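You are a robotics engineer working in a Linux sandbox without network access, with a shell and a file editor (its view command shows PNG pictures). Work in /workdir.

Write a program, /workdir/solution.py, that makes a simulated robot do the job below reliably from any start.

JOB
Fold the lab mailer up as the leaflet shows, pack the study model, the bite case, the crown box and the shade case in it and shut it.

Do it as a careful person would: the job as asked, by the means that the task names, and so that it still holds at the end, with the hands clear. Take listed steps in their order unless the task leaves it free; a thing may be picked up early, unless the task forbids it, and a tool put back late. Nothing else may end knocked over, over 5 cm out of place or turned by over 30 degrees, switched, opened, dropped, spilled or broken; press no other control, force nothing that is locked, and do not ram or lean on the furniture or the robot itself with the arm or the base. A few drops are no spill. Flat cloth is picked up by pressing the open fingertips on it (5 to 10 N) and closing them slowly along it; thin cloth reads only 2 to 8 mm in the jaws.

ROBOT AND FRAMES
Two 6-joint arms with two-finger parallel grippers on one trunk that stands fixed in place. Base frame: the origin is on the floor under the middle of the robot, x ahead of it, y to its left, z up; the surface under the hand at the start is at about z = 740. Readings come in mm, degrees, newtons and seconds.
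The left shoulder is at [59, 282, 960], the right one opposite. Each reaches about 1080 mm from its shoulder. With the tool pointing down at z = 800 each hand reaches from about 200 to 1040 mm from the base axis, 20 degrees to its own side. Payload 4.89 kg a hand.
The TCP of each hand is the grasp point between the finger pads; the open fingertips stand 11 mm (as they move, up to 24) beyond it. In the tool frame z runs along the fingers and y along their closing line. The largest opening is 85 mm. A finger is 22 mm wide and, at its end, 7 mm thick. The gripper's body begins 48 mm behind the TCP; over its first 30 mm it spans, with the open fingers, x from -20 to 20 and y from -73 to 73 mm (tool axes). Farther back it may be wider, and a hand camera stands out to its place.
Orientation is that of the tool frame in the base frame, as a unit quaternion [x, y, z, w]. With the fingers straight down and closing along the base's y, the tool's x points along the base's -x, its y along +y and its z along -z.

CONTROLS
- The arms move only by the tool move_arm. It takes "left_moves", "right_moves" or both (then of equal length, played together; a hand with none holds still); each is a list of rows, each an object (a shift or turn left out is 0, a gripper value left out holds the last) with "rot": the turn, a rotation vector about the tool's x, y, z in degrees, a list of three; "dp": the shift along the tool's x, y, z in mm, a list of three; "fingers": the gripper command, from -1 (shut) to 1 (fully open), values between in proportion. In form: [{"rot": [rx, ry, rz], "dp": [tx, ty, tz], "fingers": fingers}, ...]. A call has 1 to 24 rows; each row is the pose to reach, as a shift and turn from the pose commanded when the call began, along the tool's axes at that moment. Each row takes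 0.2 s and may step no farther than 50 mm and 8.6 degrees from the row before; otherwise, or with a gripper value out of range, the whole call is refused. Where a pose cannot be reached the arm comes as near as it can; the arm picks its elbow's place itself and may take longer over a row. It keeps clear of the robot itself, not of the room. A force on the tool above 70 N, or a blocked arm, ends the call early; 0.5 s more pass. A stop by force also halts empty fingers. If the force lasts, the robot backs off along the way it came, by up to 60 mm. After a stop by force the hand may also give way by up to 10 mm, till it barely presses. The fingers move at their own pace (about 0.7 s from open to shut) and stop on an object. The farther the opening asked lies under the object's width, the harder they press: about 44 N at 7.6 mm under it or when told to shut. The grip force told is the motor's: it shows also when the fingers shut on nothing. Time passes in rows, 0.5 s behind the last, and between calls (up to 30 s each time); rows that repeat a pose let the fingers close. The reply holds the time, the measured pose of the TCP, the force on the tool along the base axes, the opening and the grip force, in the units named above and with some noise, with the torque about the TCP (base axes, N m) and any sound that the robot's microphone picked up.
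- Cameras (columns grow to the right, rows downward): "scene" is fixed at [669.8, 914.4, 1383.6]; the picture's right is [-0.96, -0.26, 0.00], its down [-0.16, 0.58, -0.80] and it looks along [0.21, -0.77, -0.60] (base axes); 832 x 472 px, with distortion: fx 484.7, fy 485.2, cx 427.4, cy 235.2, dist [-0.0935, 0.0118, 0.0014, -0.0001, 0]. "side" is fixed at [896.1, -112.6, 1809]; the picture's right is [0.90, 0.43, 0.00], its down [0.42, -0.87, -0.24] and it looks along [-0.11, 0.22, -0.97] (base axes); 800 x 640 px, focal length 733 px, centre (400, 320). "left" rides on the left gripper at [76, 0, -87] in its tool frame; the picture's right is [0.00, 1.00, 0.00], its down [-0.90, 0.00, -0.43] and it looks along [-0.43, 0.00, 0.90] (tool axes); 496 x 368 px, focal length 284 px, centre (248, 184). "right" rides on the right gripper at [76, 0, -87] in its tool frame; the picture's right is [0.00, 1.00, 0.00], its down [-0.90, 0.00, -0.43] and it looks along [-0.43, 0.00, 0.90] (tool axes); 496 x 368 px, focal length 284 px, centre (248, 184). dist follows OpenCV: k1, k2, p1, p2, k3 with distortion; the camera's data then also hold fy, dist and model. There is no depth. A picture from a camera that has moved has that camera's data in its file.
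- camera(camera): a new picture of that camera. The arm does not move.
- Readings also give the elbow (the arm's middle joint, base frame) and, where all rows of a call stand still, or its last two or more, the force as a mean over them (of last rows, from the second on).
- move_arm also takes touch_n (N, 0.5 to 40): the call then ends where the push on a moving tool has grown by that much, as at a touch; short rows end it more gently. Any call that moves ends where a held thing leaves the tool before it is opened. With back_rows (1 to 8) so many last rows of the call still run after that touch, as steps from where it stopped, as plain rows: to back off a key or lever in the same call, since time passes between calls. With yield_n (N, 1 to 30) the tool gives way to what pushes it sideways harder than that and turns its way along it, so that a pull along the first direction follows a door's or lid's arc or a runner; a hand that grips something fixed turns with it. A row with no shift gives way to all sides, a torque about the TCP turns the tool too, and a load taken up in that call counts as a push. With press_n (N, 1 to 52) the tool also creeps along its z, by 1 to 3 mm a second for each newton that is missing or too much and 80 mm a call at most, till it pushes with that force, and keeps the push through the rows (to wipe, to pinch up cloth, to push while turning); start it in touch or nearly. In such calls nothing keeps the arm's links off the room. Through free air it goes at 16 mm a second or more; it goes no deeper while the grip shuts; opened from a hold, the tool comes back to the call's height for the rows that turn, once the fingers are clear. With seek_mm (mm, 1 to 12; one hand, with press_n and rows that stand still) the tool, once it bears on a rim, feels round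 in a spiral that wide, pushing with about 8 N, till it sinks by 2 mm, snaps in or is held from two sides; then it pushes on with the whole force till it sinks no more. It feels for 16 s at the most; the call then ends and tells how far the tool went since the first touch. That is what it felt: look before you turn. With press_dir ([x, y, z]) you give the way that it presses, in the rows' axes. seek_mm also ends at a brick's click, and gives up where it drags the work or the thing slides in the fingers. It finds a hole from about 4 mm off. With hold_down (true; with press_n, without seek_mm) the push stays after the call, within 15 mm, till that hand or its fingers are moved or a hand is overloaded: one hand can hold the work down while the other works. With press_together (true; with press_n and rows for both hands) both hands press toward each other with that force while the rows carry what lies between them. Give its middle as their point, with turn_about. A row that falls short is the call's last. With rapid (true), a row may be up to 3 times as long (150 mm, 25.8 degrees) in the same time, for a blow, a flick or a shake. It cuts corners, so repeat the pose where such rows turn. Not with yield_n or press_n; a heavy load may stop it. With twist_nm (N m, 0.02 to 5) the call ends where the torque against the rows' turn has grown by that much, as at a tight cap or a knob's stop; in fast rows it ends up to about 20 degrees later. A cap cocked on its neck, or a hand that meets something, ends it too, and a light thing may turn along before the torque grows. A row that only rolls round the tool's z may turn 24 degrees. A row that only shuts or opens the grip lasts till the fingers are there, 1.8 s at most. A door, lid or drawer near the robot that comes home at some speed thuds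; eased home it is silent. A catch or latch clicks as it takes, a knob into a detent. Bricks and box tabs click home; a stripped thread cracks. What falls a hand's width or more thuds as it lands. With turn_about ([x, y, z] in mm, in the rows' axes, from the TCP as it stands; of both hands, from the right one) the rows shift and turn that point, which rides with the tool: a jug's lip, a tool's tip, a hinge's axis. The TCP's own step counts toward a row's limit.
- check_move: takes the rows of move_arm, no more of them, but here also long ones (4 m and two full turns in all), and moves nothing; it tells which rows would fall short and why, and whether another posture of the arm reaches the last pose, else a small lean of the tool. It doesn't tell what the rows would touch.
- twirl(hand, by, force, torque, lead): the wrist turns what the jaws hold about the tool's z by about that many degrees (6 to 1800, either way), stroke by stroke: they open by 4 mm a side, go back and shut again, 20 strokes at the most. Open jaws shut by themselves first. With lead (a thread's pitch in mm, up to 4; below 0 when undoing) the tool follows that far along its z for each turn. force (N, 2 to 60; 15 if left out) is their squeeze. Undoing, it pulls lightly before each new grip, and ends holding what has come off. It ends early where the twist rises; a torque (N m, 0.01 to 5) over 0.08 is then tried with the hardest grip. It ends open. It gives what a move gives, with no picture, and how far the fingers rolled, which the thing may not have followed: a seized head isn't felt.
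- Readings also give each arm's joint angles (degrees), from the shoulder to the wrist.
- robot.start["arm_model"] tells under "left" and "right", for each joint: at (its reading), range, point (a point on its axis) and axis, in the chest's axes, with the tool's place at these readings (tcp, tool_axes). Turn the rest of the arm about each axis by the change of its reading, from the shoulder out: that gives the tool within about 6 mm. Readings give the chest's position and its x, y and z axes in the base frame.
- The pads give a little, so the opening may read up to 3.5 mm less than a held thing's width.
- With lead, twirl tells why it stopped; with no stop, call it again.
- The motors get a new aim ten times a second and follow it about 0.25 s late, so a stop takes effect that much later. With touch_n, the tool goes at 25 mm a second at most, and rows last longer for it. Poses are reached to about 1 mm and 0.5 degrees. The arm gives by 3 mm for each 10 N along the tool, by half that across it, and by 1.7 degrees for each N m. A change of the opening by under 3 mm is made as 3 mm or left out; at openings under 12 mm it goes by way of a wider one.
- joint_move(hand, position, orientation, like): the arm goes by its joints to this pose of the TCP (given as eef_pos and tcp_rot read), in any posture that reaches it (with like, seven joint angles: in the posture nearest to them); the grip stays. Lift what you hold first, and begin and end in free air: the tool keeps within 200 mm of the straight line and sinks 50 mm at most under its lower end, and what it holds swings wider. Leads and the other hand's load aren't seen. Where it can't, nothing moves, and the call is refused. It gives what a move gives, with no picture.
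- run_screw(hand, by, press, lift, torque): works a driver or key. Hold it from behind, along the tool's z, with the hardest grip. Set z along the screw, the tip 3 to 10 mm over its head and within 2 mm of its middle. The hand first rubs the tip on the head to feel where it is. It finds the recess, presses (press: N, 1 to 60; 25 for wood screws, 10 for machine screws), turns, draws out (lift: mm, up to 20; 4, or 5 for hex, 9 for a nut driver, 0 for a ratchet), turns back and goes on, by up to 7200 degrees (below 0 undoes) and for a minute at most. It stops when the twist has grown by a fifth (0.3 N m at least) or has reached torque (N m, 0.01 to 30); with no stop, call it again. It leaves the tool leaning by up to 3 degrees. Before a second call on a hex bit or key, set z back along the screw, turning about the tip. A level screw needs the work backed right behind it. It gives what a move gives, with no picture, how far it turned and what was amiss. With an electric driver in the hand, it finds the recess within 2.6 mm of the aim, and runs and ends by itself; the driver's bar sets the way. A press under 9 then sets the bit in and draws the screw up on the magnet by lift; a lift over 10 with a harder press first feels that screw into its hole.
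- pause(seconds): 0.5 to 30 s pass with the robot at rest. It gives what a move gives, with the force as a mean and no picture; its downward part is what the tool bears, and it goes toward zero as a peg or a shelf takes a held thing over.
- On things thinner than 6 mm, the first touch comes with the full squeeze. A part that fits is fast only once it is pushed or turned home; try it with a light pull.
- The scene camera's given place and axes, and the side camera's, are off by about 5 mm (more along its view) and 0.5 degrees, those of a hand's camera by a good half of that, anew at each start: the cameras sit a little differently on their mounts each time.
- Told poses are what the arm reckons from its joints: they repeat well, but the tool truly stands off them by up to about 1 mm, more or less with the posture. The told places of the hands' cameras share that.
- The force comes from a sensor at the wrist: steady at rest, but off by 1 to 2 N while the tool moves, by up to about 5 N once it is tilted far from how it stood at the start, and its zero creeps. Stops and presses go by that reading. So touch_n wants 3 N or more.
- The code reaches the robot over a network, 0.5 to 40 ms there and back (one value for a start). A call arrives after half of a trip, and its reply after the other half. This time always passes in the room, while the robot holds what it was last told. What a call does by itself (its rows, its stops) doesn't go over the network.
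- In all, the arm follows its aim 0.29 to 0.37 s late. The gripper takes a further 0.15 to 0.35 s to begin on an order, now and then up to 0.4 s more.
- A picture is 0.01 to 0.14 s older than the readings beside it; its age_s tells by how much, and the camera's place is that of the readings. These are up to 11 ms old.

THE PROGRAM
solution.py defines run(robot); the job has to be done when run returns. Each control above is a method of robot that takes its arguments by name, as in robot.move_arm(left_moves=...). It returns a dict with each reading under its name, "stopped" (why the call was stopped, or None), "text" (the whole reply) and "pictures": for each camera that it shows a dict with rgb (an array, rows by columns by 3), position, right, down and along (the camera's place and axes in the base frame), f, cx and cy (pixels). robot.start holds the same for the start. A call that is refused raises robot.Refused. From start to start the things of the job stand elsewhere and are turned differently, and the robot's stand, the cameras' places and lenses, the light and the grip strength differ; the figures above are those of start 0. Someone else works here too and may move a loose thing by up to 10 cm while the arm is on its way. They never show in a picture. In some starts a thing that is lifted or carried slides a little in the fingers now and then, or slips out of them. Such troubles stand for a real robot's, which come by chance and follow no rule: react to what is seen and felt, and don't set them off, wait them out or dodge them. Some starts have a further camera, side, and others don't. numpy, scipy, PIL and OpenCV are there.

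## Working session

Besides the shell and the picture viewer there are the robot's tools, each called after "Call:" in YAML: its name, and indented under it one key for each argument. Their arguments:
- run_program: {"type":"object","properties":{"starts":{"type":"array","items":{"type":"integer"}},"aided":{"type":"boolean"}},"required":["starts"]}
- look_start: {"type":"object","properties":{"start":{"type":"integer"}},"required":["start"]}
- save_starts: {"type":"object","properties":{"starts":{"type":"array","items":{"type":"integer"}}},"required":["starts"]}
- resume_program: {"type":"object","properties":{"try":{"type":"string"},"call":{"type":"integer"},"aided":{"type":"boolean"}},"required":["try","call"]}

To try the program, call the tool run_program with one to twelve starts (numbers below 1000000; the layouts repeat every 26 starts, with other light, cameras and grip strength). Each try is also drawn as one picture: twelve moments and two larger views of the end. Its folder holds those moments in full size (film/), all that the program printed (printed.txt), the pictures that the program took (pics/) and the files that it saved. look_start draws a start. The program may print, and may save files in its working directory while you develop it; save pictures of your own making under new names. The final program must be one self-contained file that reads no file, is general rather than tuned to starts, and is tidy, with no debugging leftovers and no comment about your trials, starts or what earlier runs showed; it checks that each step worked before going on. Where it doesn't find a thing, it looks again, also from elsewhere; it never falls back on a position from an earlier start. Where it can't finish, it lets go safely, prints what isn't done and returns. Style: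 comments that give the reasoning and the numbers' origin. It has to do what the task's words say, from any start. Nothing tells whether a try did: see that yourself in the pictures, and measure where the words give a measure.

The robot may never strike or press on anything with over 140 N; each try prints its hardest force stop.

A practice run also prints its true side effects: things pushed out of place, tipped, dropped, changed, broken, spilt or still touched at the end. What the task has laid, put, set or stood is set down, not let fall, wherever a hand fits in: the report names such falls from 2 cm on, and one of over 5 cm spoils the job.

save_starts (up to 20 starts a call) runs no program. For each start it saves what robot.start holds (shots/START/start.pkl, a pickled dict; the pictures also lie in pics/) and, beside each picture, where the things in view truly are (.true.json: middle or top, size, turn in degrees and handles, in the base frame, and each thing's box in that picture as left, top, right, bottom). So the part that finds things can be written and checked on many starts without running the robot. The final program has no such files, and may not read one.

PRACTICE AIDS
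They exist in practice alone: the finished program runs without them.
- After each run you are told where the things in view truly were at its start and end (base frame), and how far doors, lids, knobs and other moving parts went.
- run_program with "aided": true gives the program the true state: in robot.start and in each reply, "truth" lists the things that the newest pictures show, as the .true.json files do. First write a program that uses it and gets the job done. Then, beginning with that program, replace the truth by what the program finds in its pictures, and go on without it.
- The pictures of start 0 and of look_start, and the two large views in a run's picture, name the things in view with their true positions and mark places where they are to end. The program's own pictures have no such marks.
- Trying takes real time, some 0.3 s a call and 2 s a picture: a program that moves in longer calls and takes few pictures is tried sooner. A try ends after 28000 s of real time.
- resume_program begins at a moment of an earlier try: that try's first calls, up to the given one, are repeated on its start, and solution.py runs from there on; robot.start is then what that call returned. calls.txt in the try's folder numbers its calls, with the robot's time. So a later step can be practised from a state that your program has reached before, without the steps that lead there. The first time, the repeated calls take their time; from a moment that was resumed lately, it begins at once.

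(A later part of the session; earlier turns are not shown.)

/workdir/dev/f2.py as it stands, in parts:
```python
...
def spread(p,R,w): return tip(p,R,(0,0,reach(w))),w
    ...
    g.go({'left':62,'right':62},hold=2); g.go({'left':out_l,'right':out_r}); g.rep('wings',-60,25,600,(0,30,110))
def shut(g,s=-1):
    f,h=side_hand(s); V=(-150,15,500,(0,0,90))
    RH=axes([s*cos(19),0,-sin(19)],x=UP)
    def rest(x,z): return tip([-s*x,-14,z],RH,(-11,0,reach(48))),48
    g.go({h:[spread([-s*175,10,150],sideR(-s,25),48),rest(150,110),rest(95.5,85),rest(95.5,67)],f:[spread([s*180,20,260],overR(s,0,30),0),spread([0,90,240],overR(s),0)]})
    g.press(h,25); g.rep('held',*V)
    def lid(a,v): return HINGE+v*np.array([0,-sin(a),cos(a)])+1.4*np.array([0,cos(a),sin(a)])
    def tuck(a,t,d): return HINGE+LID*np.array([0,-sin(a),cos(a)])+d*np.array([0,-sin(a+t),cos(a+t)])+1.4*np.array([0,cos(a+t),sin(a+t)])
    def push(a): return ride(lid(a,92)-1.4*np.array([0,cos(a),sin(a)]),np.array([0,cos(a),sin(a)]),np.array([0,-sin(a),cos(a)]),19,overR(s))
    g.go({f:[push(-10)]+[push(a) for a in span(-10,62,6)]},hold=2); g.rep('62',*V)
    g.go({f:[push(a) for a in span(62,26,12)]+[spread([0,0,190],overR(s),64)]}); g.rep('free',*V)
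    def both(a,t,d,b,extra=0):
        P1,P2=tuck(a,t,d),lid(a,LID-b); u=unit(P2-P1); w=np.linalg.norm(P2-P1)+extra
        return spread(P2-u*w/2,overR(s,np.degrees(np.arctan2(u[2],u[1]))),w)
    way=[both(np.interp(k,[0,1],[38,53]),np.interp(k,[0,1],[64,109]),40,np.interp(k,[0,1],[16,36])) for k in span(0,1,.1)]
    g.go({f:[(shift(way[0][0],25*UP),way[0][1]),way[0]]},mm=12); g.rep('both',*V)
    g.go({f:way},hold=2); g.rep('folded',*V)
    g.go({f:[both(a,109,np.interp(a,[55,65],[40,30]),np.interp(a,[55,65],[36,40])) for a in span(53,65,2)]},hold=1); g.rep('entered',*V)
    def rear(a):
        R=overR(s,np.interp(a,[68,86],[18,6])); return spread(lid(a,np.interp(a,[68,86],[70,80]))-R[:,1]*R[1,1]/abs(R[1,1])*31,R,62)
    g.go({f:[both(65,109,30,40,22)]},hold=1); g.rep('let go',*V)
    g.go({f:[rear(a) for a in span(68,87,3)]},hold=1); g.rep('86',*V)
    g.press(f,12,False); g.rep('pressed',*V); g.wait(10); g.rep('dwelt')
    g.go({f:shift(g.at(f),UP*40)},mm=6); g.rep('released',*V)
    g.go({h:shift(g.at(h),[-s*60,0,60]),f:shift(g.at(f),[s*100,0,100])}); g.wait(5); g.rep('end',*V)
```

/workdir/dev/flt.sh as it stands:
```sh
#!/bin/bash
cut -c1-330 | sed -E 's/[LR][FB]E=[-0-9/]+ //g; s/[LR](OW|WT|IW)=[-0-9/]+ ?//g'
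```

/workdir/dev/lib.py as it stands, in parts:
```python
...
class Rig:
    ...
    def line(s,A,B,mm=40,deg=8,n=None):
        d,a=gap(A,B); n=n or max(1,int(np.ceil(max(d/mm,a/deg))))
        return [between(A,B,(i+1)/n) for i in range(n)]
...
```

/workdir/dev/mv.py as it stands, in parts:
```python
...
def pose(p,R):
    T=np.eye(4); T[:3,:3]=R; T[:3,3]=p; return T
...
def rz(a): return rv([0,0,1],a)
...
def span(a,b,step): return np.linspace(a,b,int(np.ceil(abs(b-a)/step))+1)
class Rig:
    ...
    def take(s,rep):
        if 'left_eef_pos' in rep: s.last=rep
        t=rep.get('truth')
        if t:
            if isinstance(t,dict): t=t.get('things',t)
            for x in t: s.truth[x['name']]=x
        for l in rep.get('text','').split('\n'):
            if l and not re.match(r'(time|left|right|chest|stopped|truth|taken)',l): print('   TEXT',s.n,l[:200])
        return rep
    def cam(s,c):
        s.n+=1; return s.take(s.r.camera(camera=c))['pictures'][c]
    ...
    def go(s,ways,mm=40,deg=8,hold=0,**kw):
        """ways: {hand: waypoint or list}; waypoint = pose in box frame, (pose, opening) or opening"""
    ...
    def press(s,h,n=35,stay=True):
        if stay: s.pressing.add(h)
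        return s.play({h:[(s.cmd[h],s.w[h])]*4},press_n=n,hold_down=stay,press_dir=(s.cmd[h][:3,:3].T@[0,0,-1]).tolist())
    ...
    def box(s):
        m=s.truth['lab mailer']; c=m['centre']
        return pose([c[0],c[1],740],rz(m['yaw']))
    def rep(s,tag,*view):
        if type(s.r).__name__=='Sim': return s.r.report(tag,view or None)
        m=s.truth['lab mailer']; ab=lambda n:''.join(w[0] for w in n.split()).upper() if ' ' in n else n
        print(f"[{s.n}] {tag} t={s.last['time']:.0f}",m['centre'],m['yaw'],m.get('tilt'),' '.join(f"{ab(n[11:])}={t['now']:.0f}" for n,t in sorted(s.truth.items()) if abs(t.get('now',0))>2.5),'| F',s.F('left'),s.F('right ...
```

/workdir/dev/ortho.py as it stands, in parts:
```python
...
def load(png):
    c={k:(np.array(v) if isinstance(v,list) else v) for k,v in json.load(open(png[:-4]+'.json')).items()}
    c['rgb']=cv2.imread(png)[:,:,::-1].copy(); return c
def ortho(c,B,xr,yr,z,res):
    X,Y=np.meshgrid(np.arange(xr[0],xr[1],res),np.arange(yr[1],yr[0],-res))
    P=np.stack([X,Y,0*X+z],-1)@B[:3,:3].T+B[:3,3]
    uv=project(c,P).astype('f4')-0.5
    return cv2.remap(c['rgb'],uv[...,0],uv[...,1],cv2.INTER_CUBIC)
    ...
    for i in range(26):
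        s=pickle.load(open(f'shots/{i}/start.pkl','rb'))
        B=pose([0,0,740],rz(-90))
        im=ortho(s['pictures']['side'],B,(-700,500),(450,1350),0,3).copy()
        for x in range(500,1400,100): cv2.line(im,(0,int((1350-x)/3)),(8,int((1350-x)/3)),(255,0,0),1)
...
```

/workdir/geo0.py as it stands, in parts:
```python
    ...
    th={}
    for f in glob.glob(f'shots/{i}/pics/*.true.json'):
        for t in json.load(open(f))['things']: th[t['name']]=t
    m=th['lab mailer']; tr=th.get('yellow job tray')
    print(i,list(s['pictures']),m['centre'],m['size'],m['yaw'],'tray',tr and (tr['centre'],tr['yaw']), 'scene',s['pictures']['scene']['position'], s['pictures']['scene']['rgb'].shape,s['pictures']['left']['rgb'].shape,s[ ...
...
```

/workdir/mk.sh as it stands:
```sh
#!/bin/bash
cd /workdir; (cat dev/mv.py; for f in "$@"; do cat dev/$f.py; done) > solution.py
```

```bash
cd /workdir && cat runs/034_start23/printed.txt | sed -E 's/[LR][FB]E=[-0-9/]+ //g; s/[LR](OW|WT|IW)=[-0-9/]+ ?//g' | cut -c1-220
```

```text
   TEXT 0 heard: click, click
[8] slid t=258 [668.0, 177.0, 741.0] -91.0 0 BW=89 FW=89 | F [-1.   1.6 -1. ] [-1.6 -1.6 -0.1] 0.0 50.0
[9] slid t=258 [668.0, 177.0, 741.0] -91.0 0 BW=89 FW=89 | F [-1.   1.6 -1. ] [-1.6 -1.6 -0.1] 0.0 50.0
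[12] top held t=268 [667.0, 176.0, 742.0] -91.0 0 BW=89 FW=89 | F [ 0.3  0.4 -0.1] [-3.2 -1.5  1.4] 2.8 54.0
[13] behind t=270 [667.0, 177.0, 742.0] -91.0 0 BW=90 FW=89 | F [0.2 0.  0.4] [-4.4 -1.6  2.8] 2.8 54.0
[14] 60 t=273 [666.0, 178.0, 742.0] -92.0 0 BW=90 FW=89 RLW=55 | F [-2.2 -1.3  0.7] [-2.2 -0.1  2.2] 3.2 54.8
[15] 124 t=275 [667.0, 177.0, 742.0] -91.0 0 BW=90 FW=89 RLW=127 | F [-1.6  0.3  0.6] [-3.2 -2.   2.7] 3.2 54.0
[16] pinched t=283 [669.0, 175.0, 742.0] -91.0 0 BW=90 FW=89 RLW=172 | F [0.4 2.8 0. ] [-5.7 -4.3  2.6] 3.2 7.2
[19] tuck t=290 [671.0, 175.0, 741.0] -90.0 0 BW=91 FW=89 RLW=172 TF=104 | F [-0.1  1.9  5.4] [-5.  -2.1  2.8] 50.4 7.6
[20] tuck free t=293 [670.0, 176.0, 742.0] -91.0 0 BW=91 FW=89 RLW=172 TF=53 | F [-1.5  1.4  0.5] [-4.3 -1.5  3. ] 53.6 6.8
[21] behind t=296 [670.0, 176.0, 742.0] -91.0 0 BW=91 FW=89 RLW=172 TF=53 | F [-3.7  2.7  2. ] [-5.2 -1.8  2.7] 53.6 6.8
[22] 60 t=298 [667.0, 173.0, 742.0] -89.0 0 BW=91 FW=89 LLW=52 RLW=172 TF=53 | F [-5.2  4.6  1.1] [-2.8 -3.3  2.4] 54.0 7.2
[23] 124 t=301 [669.0, 175.0, 742.0] -90.0 0 BW=91 FW=89 LLW=122 RLW=172 TF=53 | F [-5.1  2.1  1.4] [-3.1 -1.9  2.7] 54.0 6.8
[24] pinched t=304 [668.0, 176.0, 742.0] -90.0 0 BW=91 FW=89 LLW=172 RLW=172 TF=53 | F [-3.5  3.1  1.3] [-4.7 -2.4  3.1] 6.4 6.8
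[27] wings t=310 [674.0, 178.0, 741.0] -91.0 0 BW=91 FW=89 LLW=99 RLW=104 TF=53 | F [-3.8  2.7  1.3] [-5.  -1.7  2.4] 62.4 62.0
[28] flaps t=310 [674.0, 178.0, 741.0] -91.0 0 BW=91 FW=89 LLW=99 RLW=104 TF=53 | F [-3.8  2.7  1.3] [-5.  -1.7  2.4] 62.4 62.0
[31] held t=318 [674.0, 178.0, 741.0] -91.0 0 BW=90 FW=89 LLW=99 RLW=104 TF=53 | F [ 0.1  0.4 -0.1] [-1.5 -4.3 25.1] 0.0 48.4
[32] 62 t=323 [674.0, 178.0, 741.0] -91.0 0 BW=90 FW=90 LLW=99 lid=60 RLW=104 TF=53 | F [-0.3  1.7  1.7] [-1.5 -4.1 25.1] 0.0 48.8
[33] free t=324 [674.0, 178.0, 741.0] -91.0 0 BW=90 FW=90 LLW=99 lid=30 RLW=103 TF=52 | F [ 0.3 -0.1 -0.2] [-2.9 -2.2 24.3] 64.0 48.4
[34] both t=326 [674.0, 178.0, 741.0] -91.0 0 BW=90 FW=90 LLW=99 lid=36 RLW=103 TF=64 | F [-0.3 -0.8  2. ] [-3.3 -2.5 25.3] 51.2 48.4
[35] folded t=330 [674.0, 178.0, 741.0] -91.0 0 BW=90 FW=90 LLW=99 lid=52 RLW=103 TF=104 | F [ 0.4 -2.   0.9] [-3.2 -2.3 24.5] 46.8 48.4
[36] entered t=332 [674.0, 178.0, 741.0] -91.0 0 BW=90 FW=90 LLW=99 lid=61 RLW=103 TF=102 | F [ 0.2 -2.7  5.1] [-2.9 -2.4 24.1] 45.6 48.4
[37] let go t=334 [674.0, 178.0, 741.0] -91.0 0 BW=90 FW=89 LLW=99 lid=61 RLW=103 TF=83 | F [-0.6 -0.3  0.8] [-3.1 -2.4 24.4] 67.2 48.4
[38] 86 t=336 [674.0, 178.0, 741.0] -91.0 0 BW=90 FW=89 LLW=99 lid=84 RLW=103 TF=58 | F [0.1 1.3 1.9] [-3.5 -3.1 24.6] 62.4 48.4
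[39] pressed t=338 [674.0, 178.0, 741.0] -91.0 0 BW=90 FW=90 LLW=99 lid=86 RLW=103 TF=48 | F [-1.   0.9  8.1] [-3.6 -2.4 24.1] 63.2 48.0
[40] dwelt t=348 [674.0, 178.0, 741.0] -91.0 0 BW=90 FW=91 LLW=99 lid=86 RLW=103 TF=48 | F [-0.9  1.1  7.3] [-3.5 -2.8 24.1] 62.8 48.0
[41] released t=350 [674.0, 178.0, 741.0] -91.0 0 BW=90 FW=91 LLW=99 lid=62 RLW=103 TF=48 | F [ 0.6  0.7 -0.1] [-3.2 -3.1 24.5] 62.0 48.4
[44] end t=359 [674.0, 179.0, 741.0] -91.0 0 BW=90 FW=91 LLW=99 lid=53 RLW=103 TF=49 | F [0.2 0.4 0. ] [-4.8 -2.2  2.2] 62.0 48.0
[46] end t=359 [674.0, 179.0, 741.0] -91.0 0 BW=90 FW=91 LLW=99 lid=53 RLW=103 TF=49 | F [0.2 0.4 0. ] [-4.8 -2.2  2.2] 62.0 48.0
```

```bash
cd /workdir
python - <<'E'
s=open('dev/f2.py').read()
s=s.replace("def shut(g,s=-1):","TK=118\ndef shut(g,s=-1,skip=False):")
s=s.replace("    g.go({h:[spread([-s*175","    if not skip: g.go({h:[spread([-s*175").replace("    g.press(h,25)","    if not skip: g.press(h,25)").replace("    g.go({f:[push(-10)]","    if not skip: g.go({f:[push(-10)]").replace("    g.go({f:[push(a) for a in span(62","    if not skip: g.go({f:[push(a) for a in span(62")
s=s.replace("[64,109]","[60,TK]").replace("both(a,109","both(a,TK").replace("both(65,109,30,40,22)","both(68,TK,28,40,22)").replace("np.interp(a,[55,65],[40,30])","np.interp(a,[55,68],[40,28])").replace("span(53,65,2)","span(53,68,2)").replace("span(68,87,3)","span(70,87,3)")
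open('dev/f2.py','w').write(s)
E
cat > dev/x4.py <<'E'
def run(robot):
    g=Rig(robot); g.cam('side'); g.B=g.box(); g.w={'left':64,'right':48}; g.pressing={'right'}
    shut(g,skip=True); g.cam('side'); g.cam('left'); g.rep('end')
E
./mk.sh f1 f2 x4
```

```text
(no output)
```

Call:
resume_program:
  try: "034_start23"
  call: 124
  aided: true

```text
start 23: the program ran to its end; ended at 361 s after 15 calls; force stops 0; side effects: none; picture: runs/035_start23/film.png
truly, at the start (base frame, mm): lab mailer middle [737.0, 18.0, 741.0], turned -109.0 degrees; study model middle [789.0, -324.0, 759.0], turned -22.0 degrees; lab mailer inside top [741.0, 17.0, 743.0], turned -109.0 degrees; bite case middle [868.0, -357.0, 758.0], turned -22.0 degrees; crown box middle [816.0, -250.0, 756.0], turned -22.0 degrees; shade case middle [896.0, -287.0, 755.0], turned -22.0 degrees; lab mailer front wall middle [655.0, 46.0, 741.0], turned to 0.0 degrees (shut 90.0, open 0.0); lab mailer left front ear middle [695.0, 159.0, 741.0], turned to -0.0 degrees (shut 90.0, open 0.0); lab mailer right front ear middle [618.0, -68.0, 741.0], turned to -0.0 degrees (shut 90.0, open 0.0); lab mailer left outer wall middle [779.0, 140.0, 741.0], turned to -0.0 degrees (shut 90.0, open 0.0); lab mailer right inner wall middle [675.0, -168.0, 741.0], turned to 0.0 degrees (shut 90.0, open 0.0); lab mailer left wall top middle [789.0, 172.0, 741.0], turned to 0.0 degrees (shut 90.0, open 0.0); lab mailer left inner wall middle [800.0, 204.0, 741.0], turned to 0.0 degrees (shut 90.0, open 0.0); lab mailer right outer wall middle [696.0, -104.0, 741.0], turned to -0.0 degrees (shut 90.0, open 0.0); lab mailer right wall top middle [685.0, -136.0, 741.0], turned to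 0.0 degrees (shut 90.0, open 0.0); lab mailer back wall middle [820.0, -10.0, 741.0], turned to -0.0 degrees (shut 90.0, open 0.0)
truly, at the end (base frame, mm): study model middle [789.0, -324.0, 759.0], turned -22.0 degrees; bite case middle [868.0, -357.0, 758.0], turned -22.0 degrees; crown box middle [816.0, -250.0, 756.0], turned -22.0 degrees; shade case middle [896.0, -287.0, 755.0], turned -22.0 degrees; lab mailer right wall top middle [672.0, 83.0, 802.0], turned to 91.9 degrees (shut 90.0, open 0.0); lab mailer right outer wall middle [672.0, 80.0, 772.0], turned to 89.6 degrees (shut 90.0, open 0.0); lab mailer right inner wall middle [672.0, 87.0, 772.0], turned to 87.4 degrees (shut 90.0, open 0.0); lab mailer right lid wing middle [673.0, 96.0, 778.0], turned to 103.3 degrees (shut 90.0, open 0.0); lab mailer left wall top middle [677.0, 273.0, 802.0], turned to 92.4 degrees (shut 90.0, open 0.0); lab mailer left lid wing middle [677.0, 262.0, 778.0], turned to 98.8 degrees (shut 90.0, open 0.0); lab mailer left outer wall middle [677.0, 277.0, 772.0], turned to 89.6 degrees (shut 90.0, open 0.0); lab mailer left inner wall middle [676.0, 270.0, 772.0], turned to 86.9 degrees (shut 90.0, open 0.0); lab mailer lid middle [674.0, 178.0, 800.0], turned to 91.2 degrees (shut 90.0, open 0.0); lab mailer front wall middle [617.0, 180.0, 772.0], turned to 89.2 degrees (shut 90.0, open 0.0); lab mailer tuck flap middle [620.0, 180.0, 771.0], turned to 88.4 degrees (shut 90.0, open 0.0); lab mailer back wall middle [730.0, 177.0, 772.0], turned to 91.2 degrees (shut 90.0, open 0.0)
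truly, parts that move: lab mailer front wall turns from 90 (shut) to 0 (open) degrees: 0 at the start, 0 to 89.5 on the way, 89.2 at the end; lab mailer left front ear turns from 90 (shut) to 0 (open) degrees: -0 at the start, -0 to -0 on the way, -0 at the end; lab mailer right front ear turns from 90 (shut) to 0 (open) degrees: -0 at the start, -0 to 90 on the way, 89.5 at the end; lab mailer left outer wall turns from 90 (shut) to 0 (open) degrees: -0 at the start, -0 to 89.6 on the way, 89.6 at the end; lab mailer right inner wall turns from 90 (shut) to 0 (open) degrees: 0 at the start, 0 to 90.5 on the way, 87.4 at the end; lab mailer left wall top turns from 90 (shut) to 0 (open) degrees: 0 at the start, 0 to 92.5 on the way, 92.4 at the end; lab mailer left inner wall turns from 90 (shut) to 0 (open) degrees: 0 at the start, 0 to 86.9 on the way, 86.9 at the end; lab mailer right outer wall turns from 90 (shut) to 0 (open) degrees: -0 at the start, -0 to 90.4 on the way, 89.6 at the end
[2] both t=326 [674.0, 178.0, 741.0] -91.0 0 FW=90 LLW=99 lid=36 RBE=90 RFE=90 RIW=87 RLW=103 ROW=90 RWT=92 TF=62 | F [-0.1 -0.4  2.3] [-3.  -2.2 24.7] 51.2 48.4
  STOP 3 stopped in row 13 (left hand): the held thing left the tool; the commanded pose is now the measured one
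[4] folded t=331 [674.0, 178.0, 741.0] -91.0 0 FW=90 LLW=99 lid=54 RBE=90 RFE=90 RIW=87 RLW=103 ROW=90 RWT=92 TF=115 | F [-0.1 -3.8  1.7] [-3.2 -2.6 24.3] 42.0 48.4
[5] entered t=334 [674.0, 178.0, 741.0] -91.0 0 FW=90 LLW=99 lid=66 RBE=90 RFE=90 RIW=87 RLW=103 ROW=90 RWT=92 TF=115 | F [-0.9 -2.4  3.6] [-3.4 -2.1 24.6] 40.4 48.4
[6] let go t=335 [674.0, 178.0, 741.0] -91.0 0 FW=89 LLW=99 lid=66 RBE=90 RFE=90 RIW=87 RLW=103 ROW=90 RWT=92 TF=104 | F [-0.9  2.3  0.6] [-3.5 -2.8 24.7] 61.2 48.4
[7] 86 t=338 [674.0, 178.0, 741.0] -91.0 0 FW=89 LLW=99 lid=86 RBE=90 RFE=90 RIW=87 RLW=103 ROW=90 RWT=92 TF=93 | F [-0.9  0.1  2.4] [-3.3 -2.7 24.2] 61.2 48.4
[8] pressed t=339 [674.0, 178.0, 741.0] -91.0 0 FW=89 LLW=99 lid=91 RBE=90 RFE=90 RIW=87 RLW=103 ROW=90 RWT=92 TF=88 | F [-0.4  0.1  3.7] [-3.3 -2.3 24.3] 61.6 48.4
[9] dwelt t=350 [674.0, 178.0, 741.0] -91.0 0 FW=89 LLW=99 lid=91 RBE=90 RFE=90 RIW=87 RLW=103 ROW=90 RWT=92 TF=88 | F [-0.7  0.3  3.5] [-3.4 -2.4 24.3] 61.6 48.4
[10] released t=352 [674.0, 178.0, 741.0] -91.0 0 FW=89 LLW=99 LWT=92 lid=91 RBE=90 RFE=90 RIW=87 RLW=103 ROW=90 RWT=92 TF=88 | F [-0.2  0.3  0. ] [-3.2 -2.6 25.1] 60.8 48.4
[13] end t=361 [674.0, 178.0, 741.0] -91.0 0 FW=89 LIW=87 LLW=99 LOW=90 LWT=92 lid=91 RBE=90 RFE=90 RIW=87 RLW=103 ROW=90 RWT=92 TF=88 | F [-0.1  0.2 -0.6] [-4.7 -1.7  2.5] 60.8 48.0
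[15] end t=361 [674.0, 178.0, 741.0] -91.0 0 FW=89 LIW=87 LLW=99 LOW=90 LWT=92 lid=91 RBE=90 RFE=90 RIW=87 RLW=103 ROW=90 RWT=92 TF=88 | F [-0.1  0.2 -0.6] [-4.7 -1.7  2.5] 60.8 48.0
```

View /workdir/runs/035_start23/film.png

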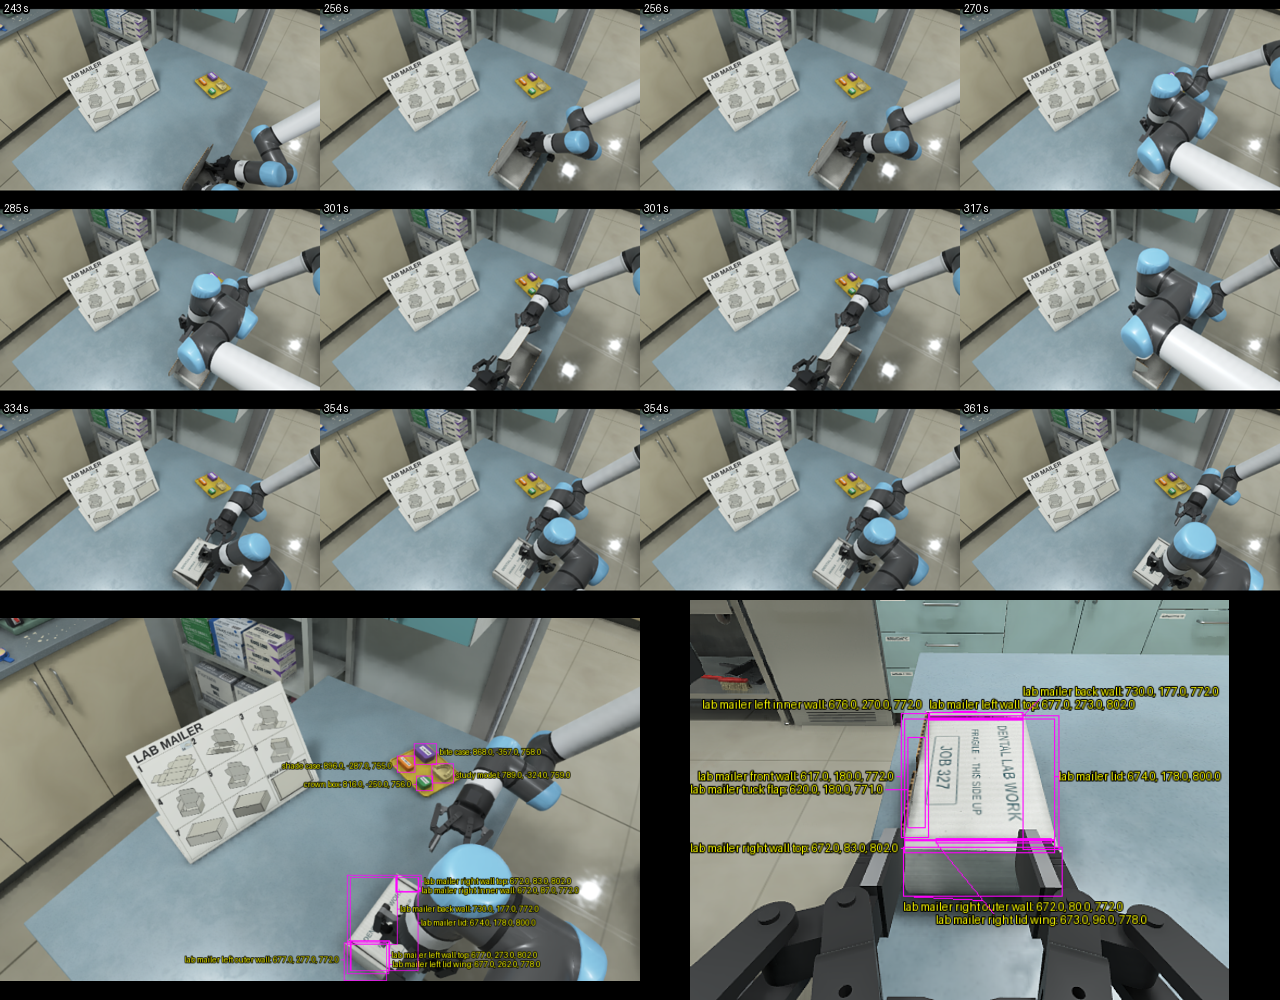

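```bash
cd /workdir && cp dev/f2.py dev/f2_ok.py && cp dev/f1.py dev/f1_ok.py
```

```text
(no output)
```

```bash
cd /workdir && python - <<'E'
import sys; sys.path.insert(0,'dev')
from ortho import *
ims=[]
for i in range(26):
    s=pickle.load(open(f'shots/{i}/start.pkl','rb'))
    T={}
    import glob
    for f in glob.glob(f'shots/{i}/pics/*.true.json'):
        j=json.load(open(f)); j=j.get('things',j) if isinstance(j,dict) else j
        for t in j: T[t['name']]=t
    m=T['lab mailer']; tr=T.get('yellow job tray',{})
    print(i,m['centre'],m['yaw'],'tray',tr.get('centre'),tr.get('yaw'),list(s['pictures']),np.round(s['left_eef_pos']),np.round(s['right_eef_pos']))
    B=pose([0,0,740],rz(-90))
    im=ortho(s['pictures']['side'],B,(-700,500),(450,1350),0,3).copy()
    for x in range(500,1400,100): cv2.line(im,(0,int((1350-x)/3)),(8,int((1350-x)/3)),(255,0,0),1)
    cv2.line(im,(0,100),(400,100),(255,0,0),1);cv2.line(im,(233,0),(233,300),(255,0,0),1)
    cv2.putText(im,str(i),(10,20),0,0.7,(255,0,0),2)
    ims.append(im[:,:,::-1])
ims+=[ims[0]*0]*4
cv2.imwrite('v/a.png',np.vstack([np.hstack(ims[k:k+5]) for k in range(0,30,5)]))
E
```

```text
0 [823.0, 262.0, 741.0] -5.0 tray [843.0, -121.0, 745.0] -17.0 ['scene', 'right', 'left', 'side'] [ 660.  279. 1040.] [ 618. -292. 1018.]
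1 [751.0, 136.0, 741.0] -122.0 tray [832.0, -240.0, 745.0] -90.0 ['scene', 'right', 'left', 'side'] [ 700.  279. 1021.] [ 557. -302.  990.]
2 [805.0, 176.0, 741.0] 40.0 tray [733.0, -136.0, 745.0] 120.0 ['scene', 'right', 'left', 'side'] [ 627.  338. 1079.] [ 517. -216. 1039.]
3 [766.0, 206.0, 741.0] -100.0 tray None None ['scene', 'right', 'left', 'side'] [ 675.  246. 1024.] [ 567. -248. 1012.]
4 [828.0, 140.0, 741.0] 32.0 tray [709.0, -223.0, 745.0] 67.0 ['scene', 'right', 'left', 'side'] [ 545.  131. 1034.] [ 606. -351. 1003.]
5 [797.0, 173.0, 741.0] 40.0 tray [750.0, -164.0, 745.0] -29.0 ['scene', 'right', 'left', 'side'] [ 530.  183. 1068.] [ 649. -253. 1078.]
6 [867.0, 160.0, 741.0] 38.0 tray [747.0, -205.0, 745.0] -167.0 ['scene', 'right', 'left', 'side'] [602. 246. 996.] [ 664. -268. 1006.]
7 [847.0, 263.0, 741.0] 55.0 tray [805.0, -139.0, 745.0] 138.0 ['scene', 'right', 'left', 'side'] [ 548.  299. 1081.] [ 530. -182.  983.]
8 [767.0, 160.0, 741.0] -53.0 tray [717.0, -211.0, 745.0] -28.0 ['scene', 'right', 'left', 'side'] [ 544.  136. 1068.] [ 637. -279. 1063.]
9 [733.0, 133.0, 741.0] -49.0 tray [835.0, -185.0, 745.0] -70.0 ['scene', 'right', 'left', 'side'] [ 620.  250. 1038.] [ 582. -226. 1026.]
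10 [762.0, 183.0, 741.0] -76.0 tray None None ['scene', 'right', 'left', 'side'] [ 664.  205. 1056.] [ 533. -173. 1028.]
11 [849.0, 233.0, 741.0] 31.0 tray [788.0, -130.0, 745.0] -29.0 ['scene', 'right', 'left', 'side'] [ 674.  350. 1011.] [ 667. -267. 1013.]
12 [811.0, 243.0, 741.0] 32.0 tray None None ['scene', 'right', 'left', 'side'] [655. 247. 988.] [ 614. -300. 1017.]
13 [779.0, 148.0, 741.0] -132.0 tray None None ['scene', 'right', 'left', 'side'] [ 700.  224. 1013.] [ 601. -320. 1000.]
14 [780.0, 317.0, 741.0] -119.0 tray [806.0, -86.0, 745.0] -176.0 ['scene', 'right', 'left', 'side'] [ 604.  364. 1081.] [ 536. -164. 1065.]
15 [860.0, 131.0, 741.0] 45.0 tray [896.0, -217.0, 745.0] 122.0 ['scene', 'right', 'left', 'side'] [ 578.  256. 1042.] [ 605. -282. 1031.]
16 [738.0, 270.0, 741.0] -144.0 tray [723.0, -127.0, 745.0] -172.0 ['scene', 'right', 'left', 'side'] [ 626.  355. 1001.] [ 625. -257. 1007.]
17 [754.0, 88.0, 741.0] -76.0 tray [809.0, -313.0, 745.0] -2.0 ['scene', 'right', 'left', 'side'] [ 552.   97. 1076.] [ 588. -414.  996.]
18 [761.0, 223.0, 741.0] -64.0 tray [777.0, -89.0, 745.0] -14.0 ['scene', 'right', 'left', 'side'] [ 518.  213. 1059.] [ 661. -192. 1055.]
19 [810.0, 95.0, 741.0] 17.0 tray [734.0, -233.0, 745.0] 145.0 ['scene', 'right', 'left', 'side'] [543. 136. 976.] [ 601. -298. 1031.]
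20 [733.0, 200.0, 741.0] -85.0 tray [709.0, -151.0, 745.0] -178.0 ['scene', 'right', 'left', 'side'] [688. 278. 994.] [ 532. -176.  992.]
21 [861.0, 190.0, 741.0] 54.0 tray None None ['scene', 'right', 'left', 'side'] [ 536.  166. 1047.] [ 607. -386. 1070.]
22 [771.0, 107.0, 741.0] -69.0 tray [716.0, -258.0, 745.0] -86.0 ['scene', 'right', 'left', 'side'] [ 548.  120. 1036.] [ 551. -280. 1028.]
23 [737.0, 18.0, 741.0] -109.0 tray None None ['scene', 'right', 'left', 'side'] [ 602.  107. 1047.] [ 494. -375.  975.]
24 [784.0, 154.0, 741.0] -134.0 tray [868.0, -187.0, 745.0] -165.0 ['scene', 'right', 'left', 'side'] [ 532.  177. 1068.] [ 549. -230. 1019.]
25 [826.0, 247.0, 741.0] 7.0 tray None None ['scene', 'right', 'left', 'side'] [716. 258. 979.] [ 590. -279. 1025.]
```

View /workdir/v/a.png

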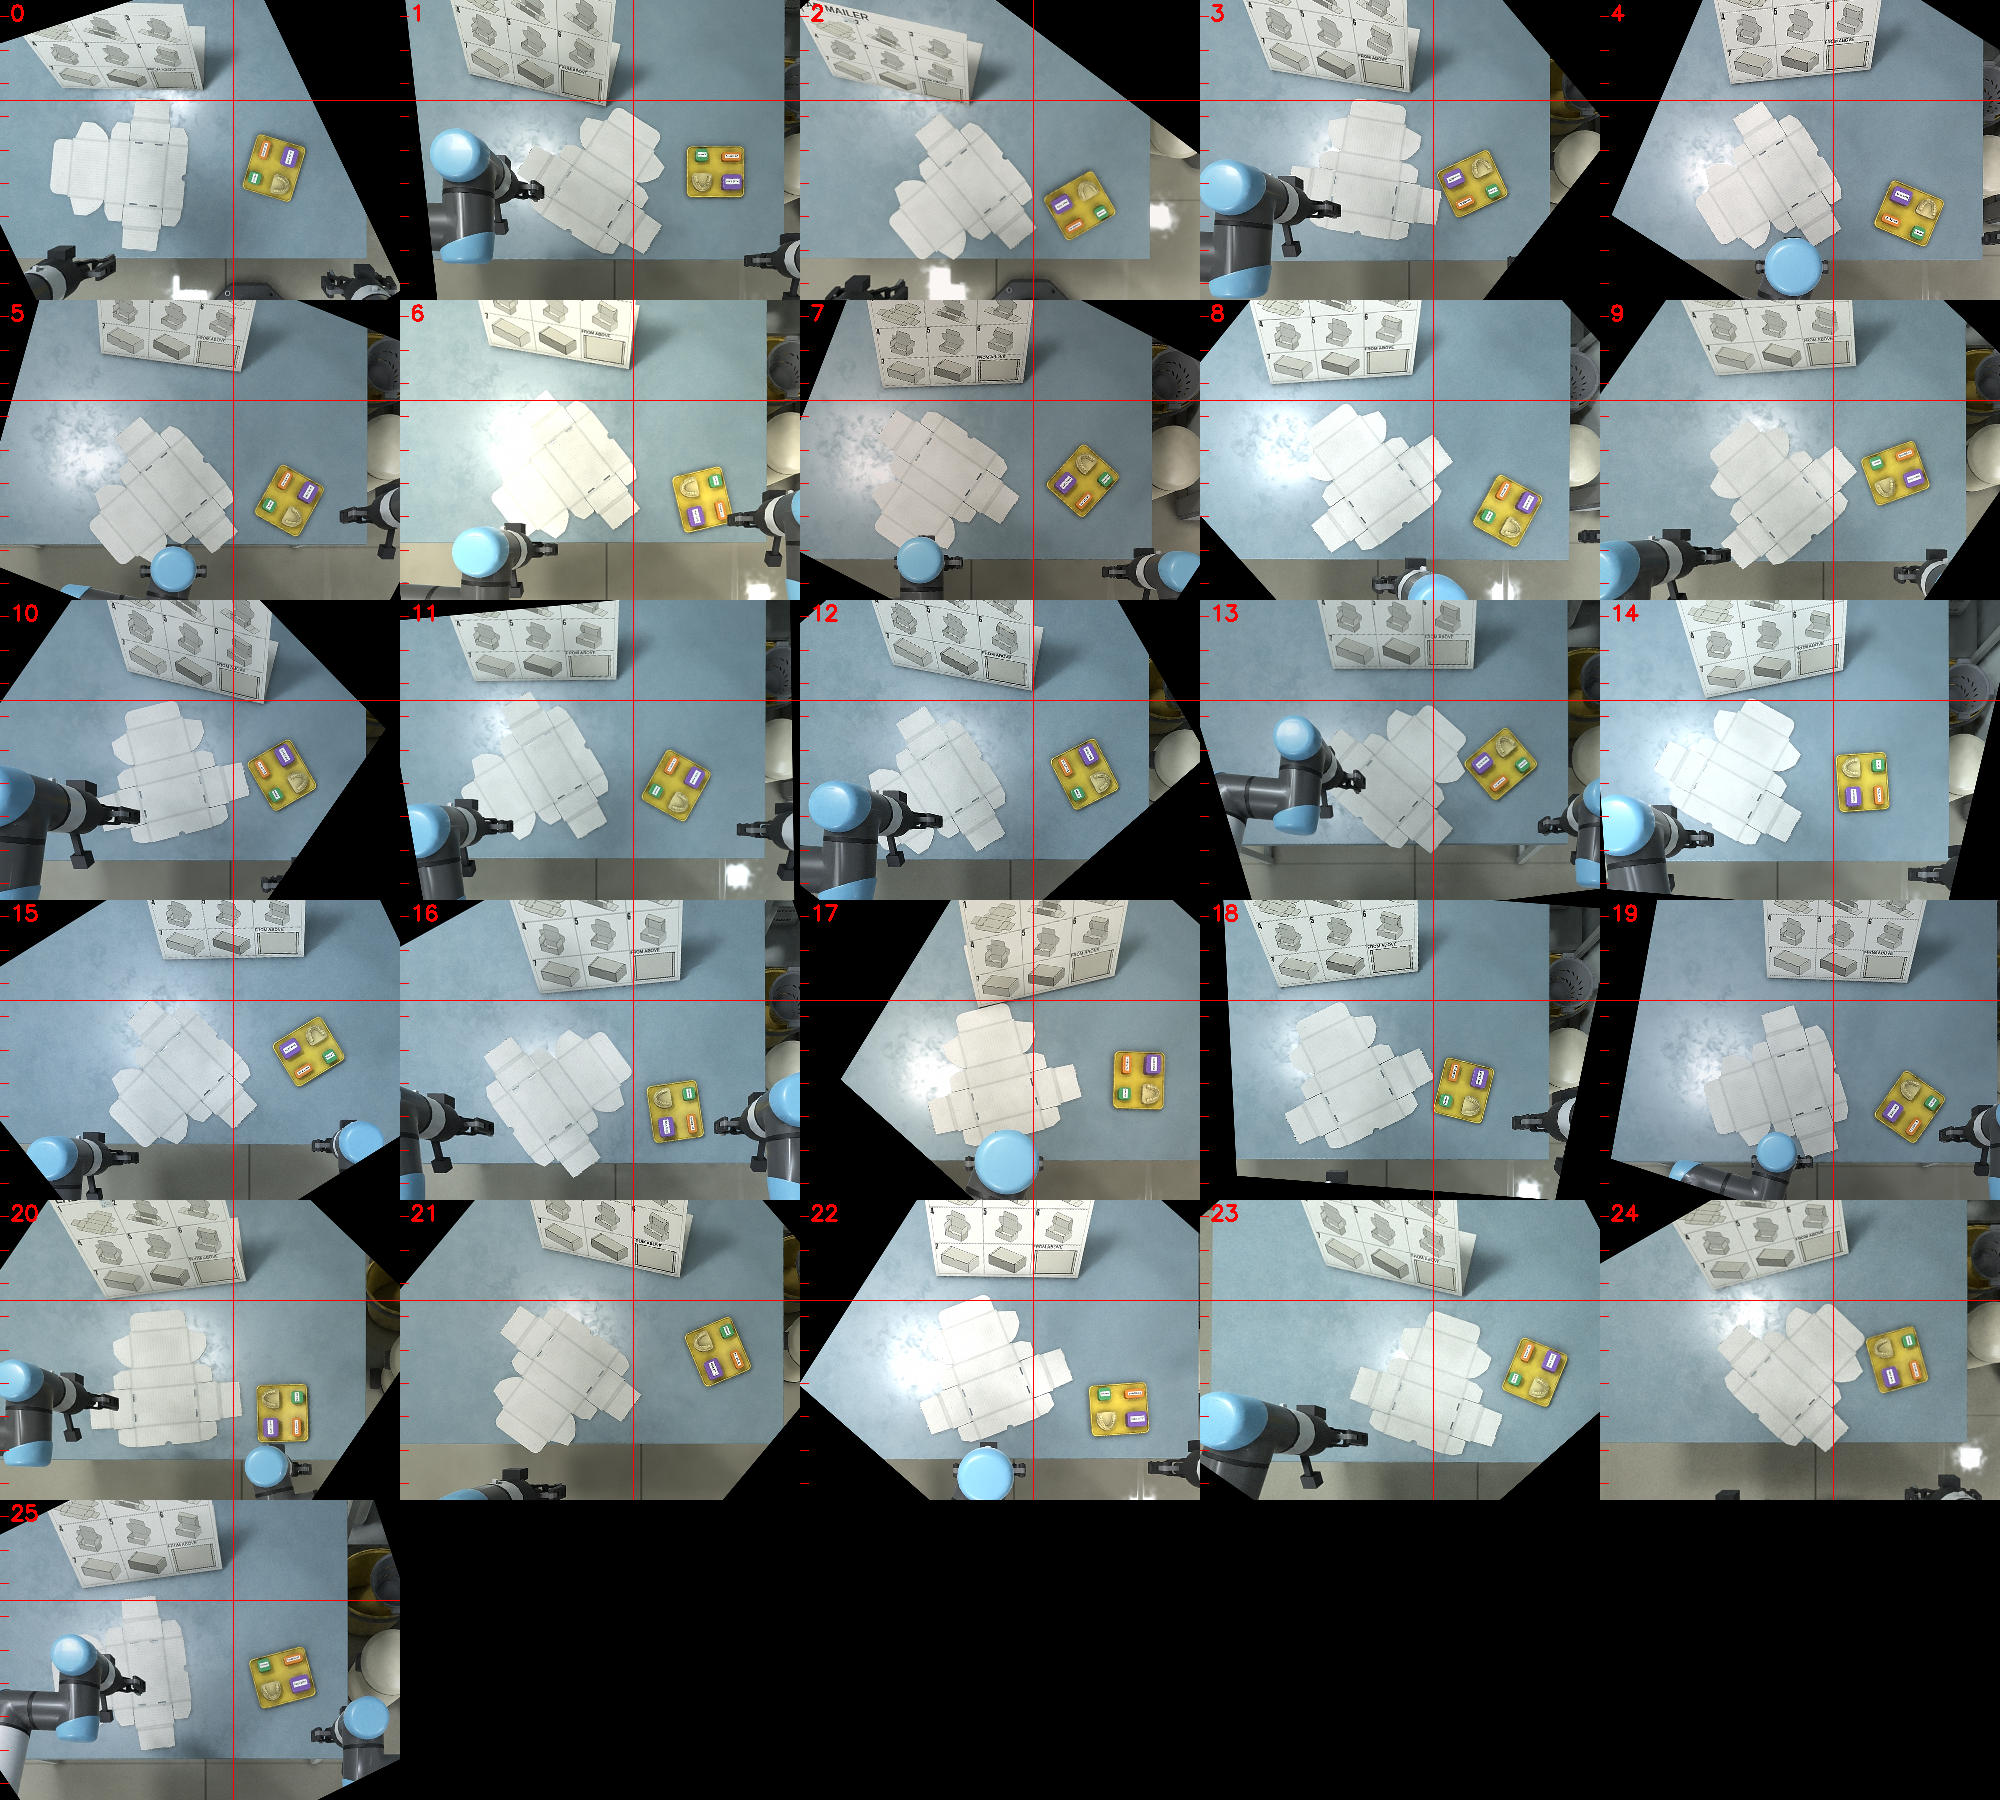

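```bash
cd /workdir; cat mk.sh; wc -l dev/*.py
```

```text
#!/bin/bash
cd /workdir; (cat dev/mv.py; for f in "$@"; do cat dev/$f.py; done) > solution.py
   17 dev/e1.py
   33 dev/e2.py
   19 dev/e3.py
   33 dev/e4.py
   16 dev/e5.py
   30 dev/e6.py
   27 dev/e7.py
  105 dev/f1.py
  105 dev/f1_ok.py
   66 dev/f2.py
   66 dev/f2_ok.py
   11 dev/h.py
   36 dev/kin.py
  104 dev/lib.py
  107 dev/mv.py
   14 dev/o2.py
   30 dev/o3.py
   29 dev/ortho.py
  223 dev/replica.py
   12 dev/t0.py
    8 dev/t1.py
   10 dev/t2.py
   11 dev/t3.py
    4 dev/x1.py
    3 dev/x2.py
    4 dev/x3.py
    3 dev/x4.py
 1126 total
```

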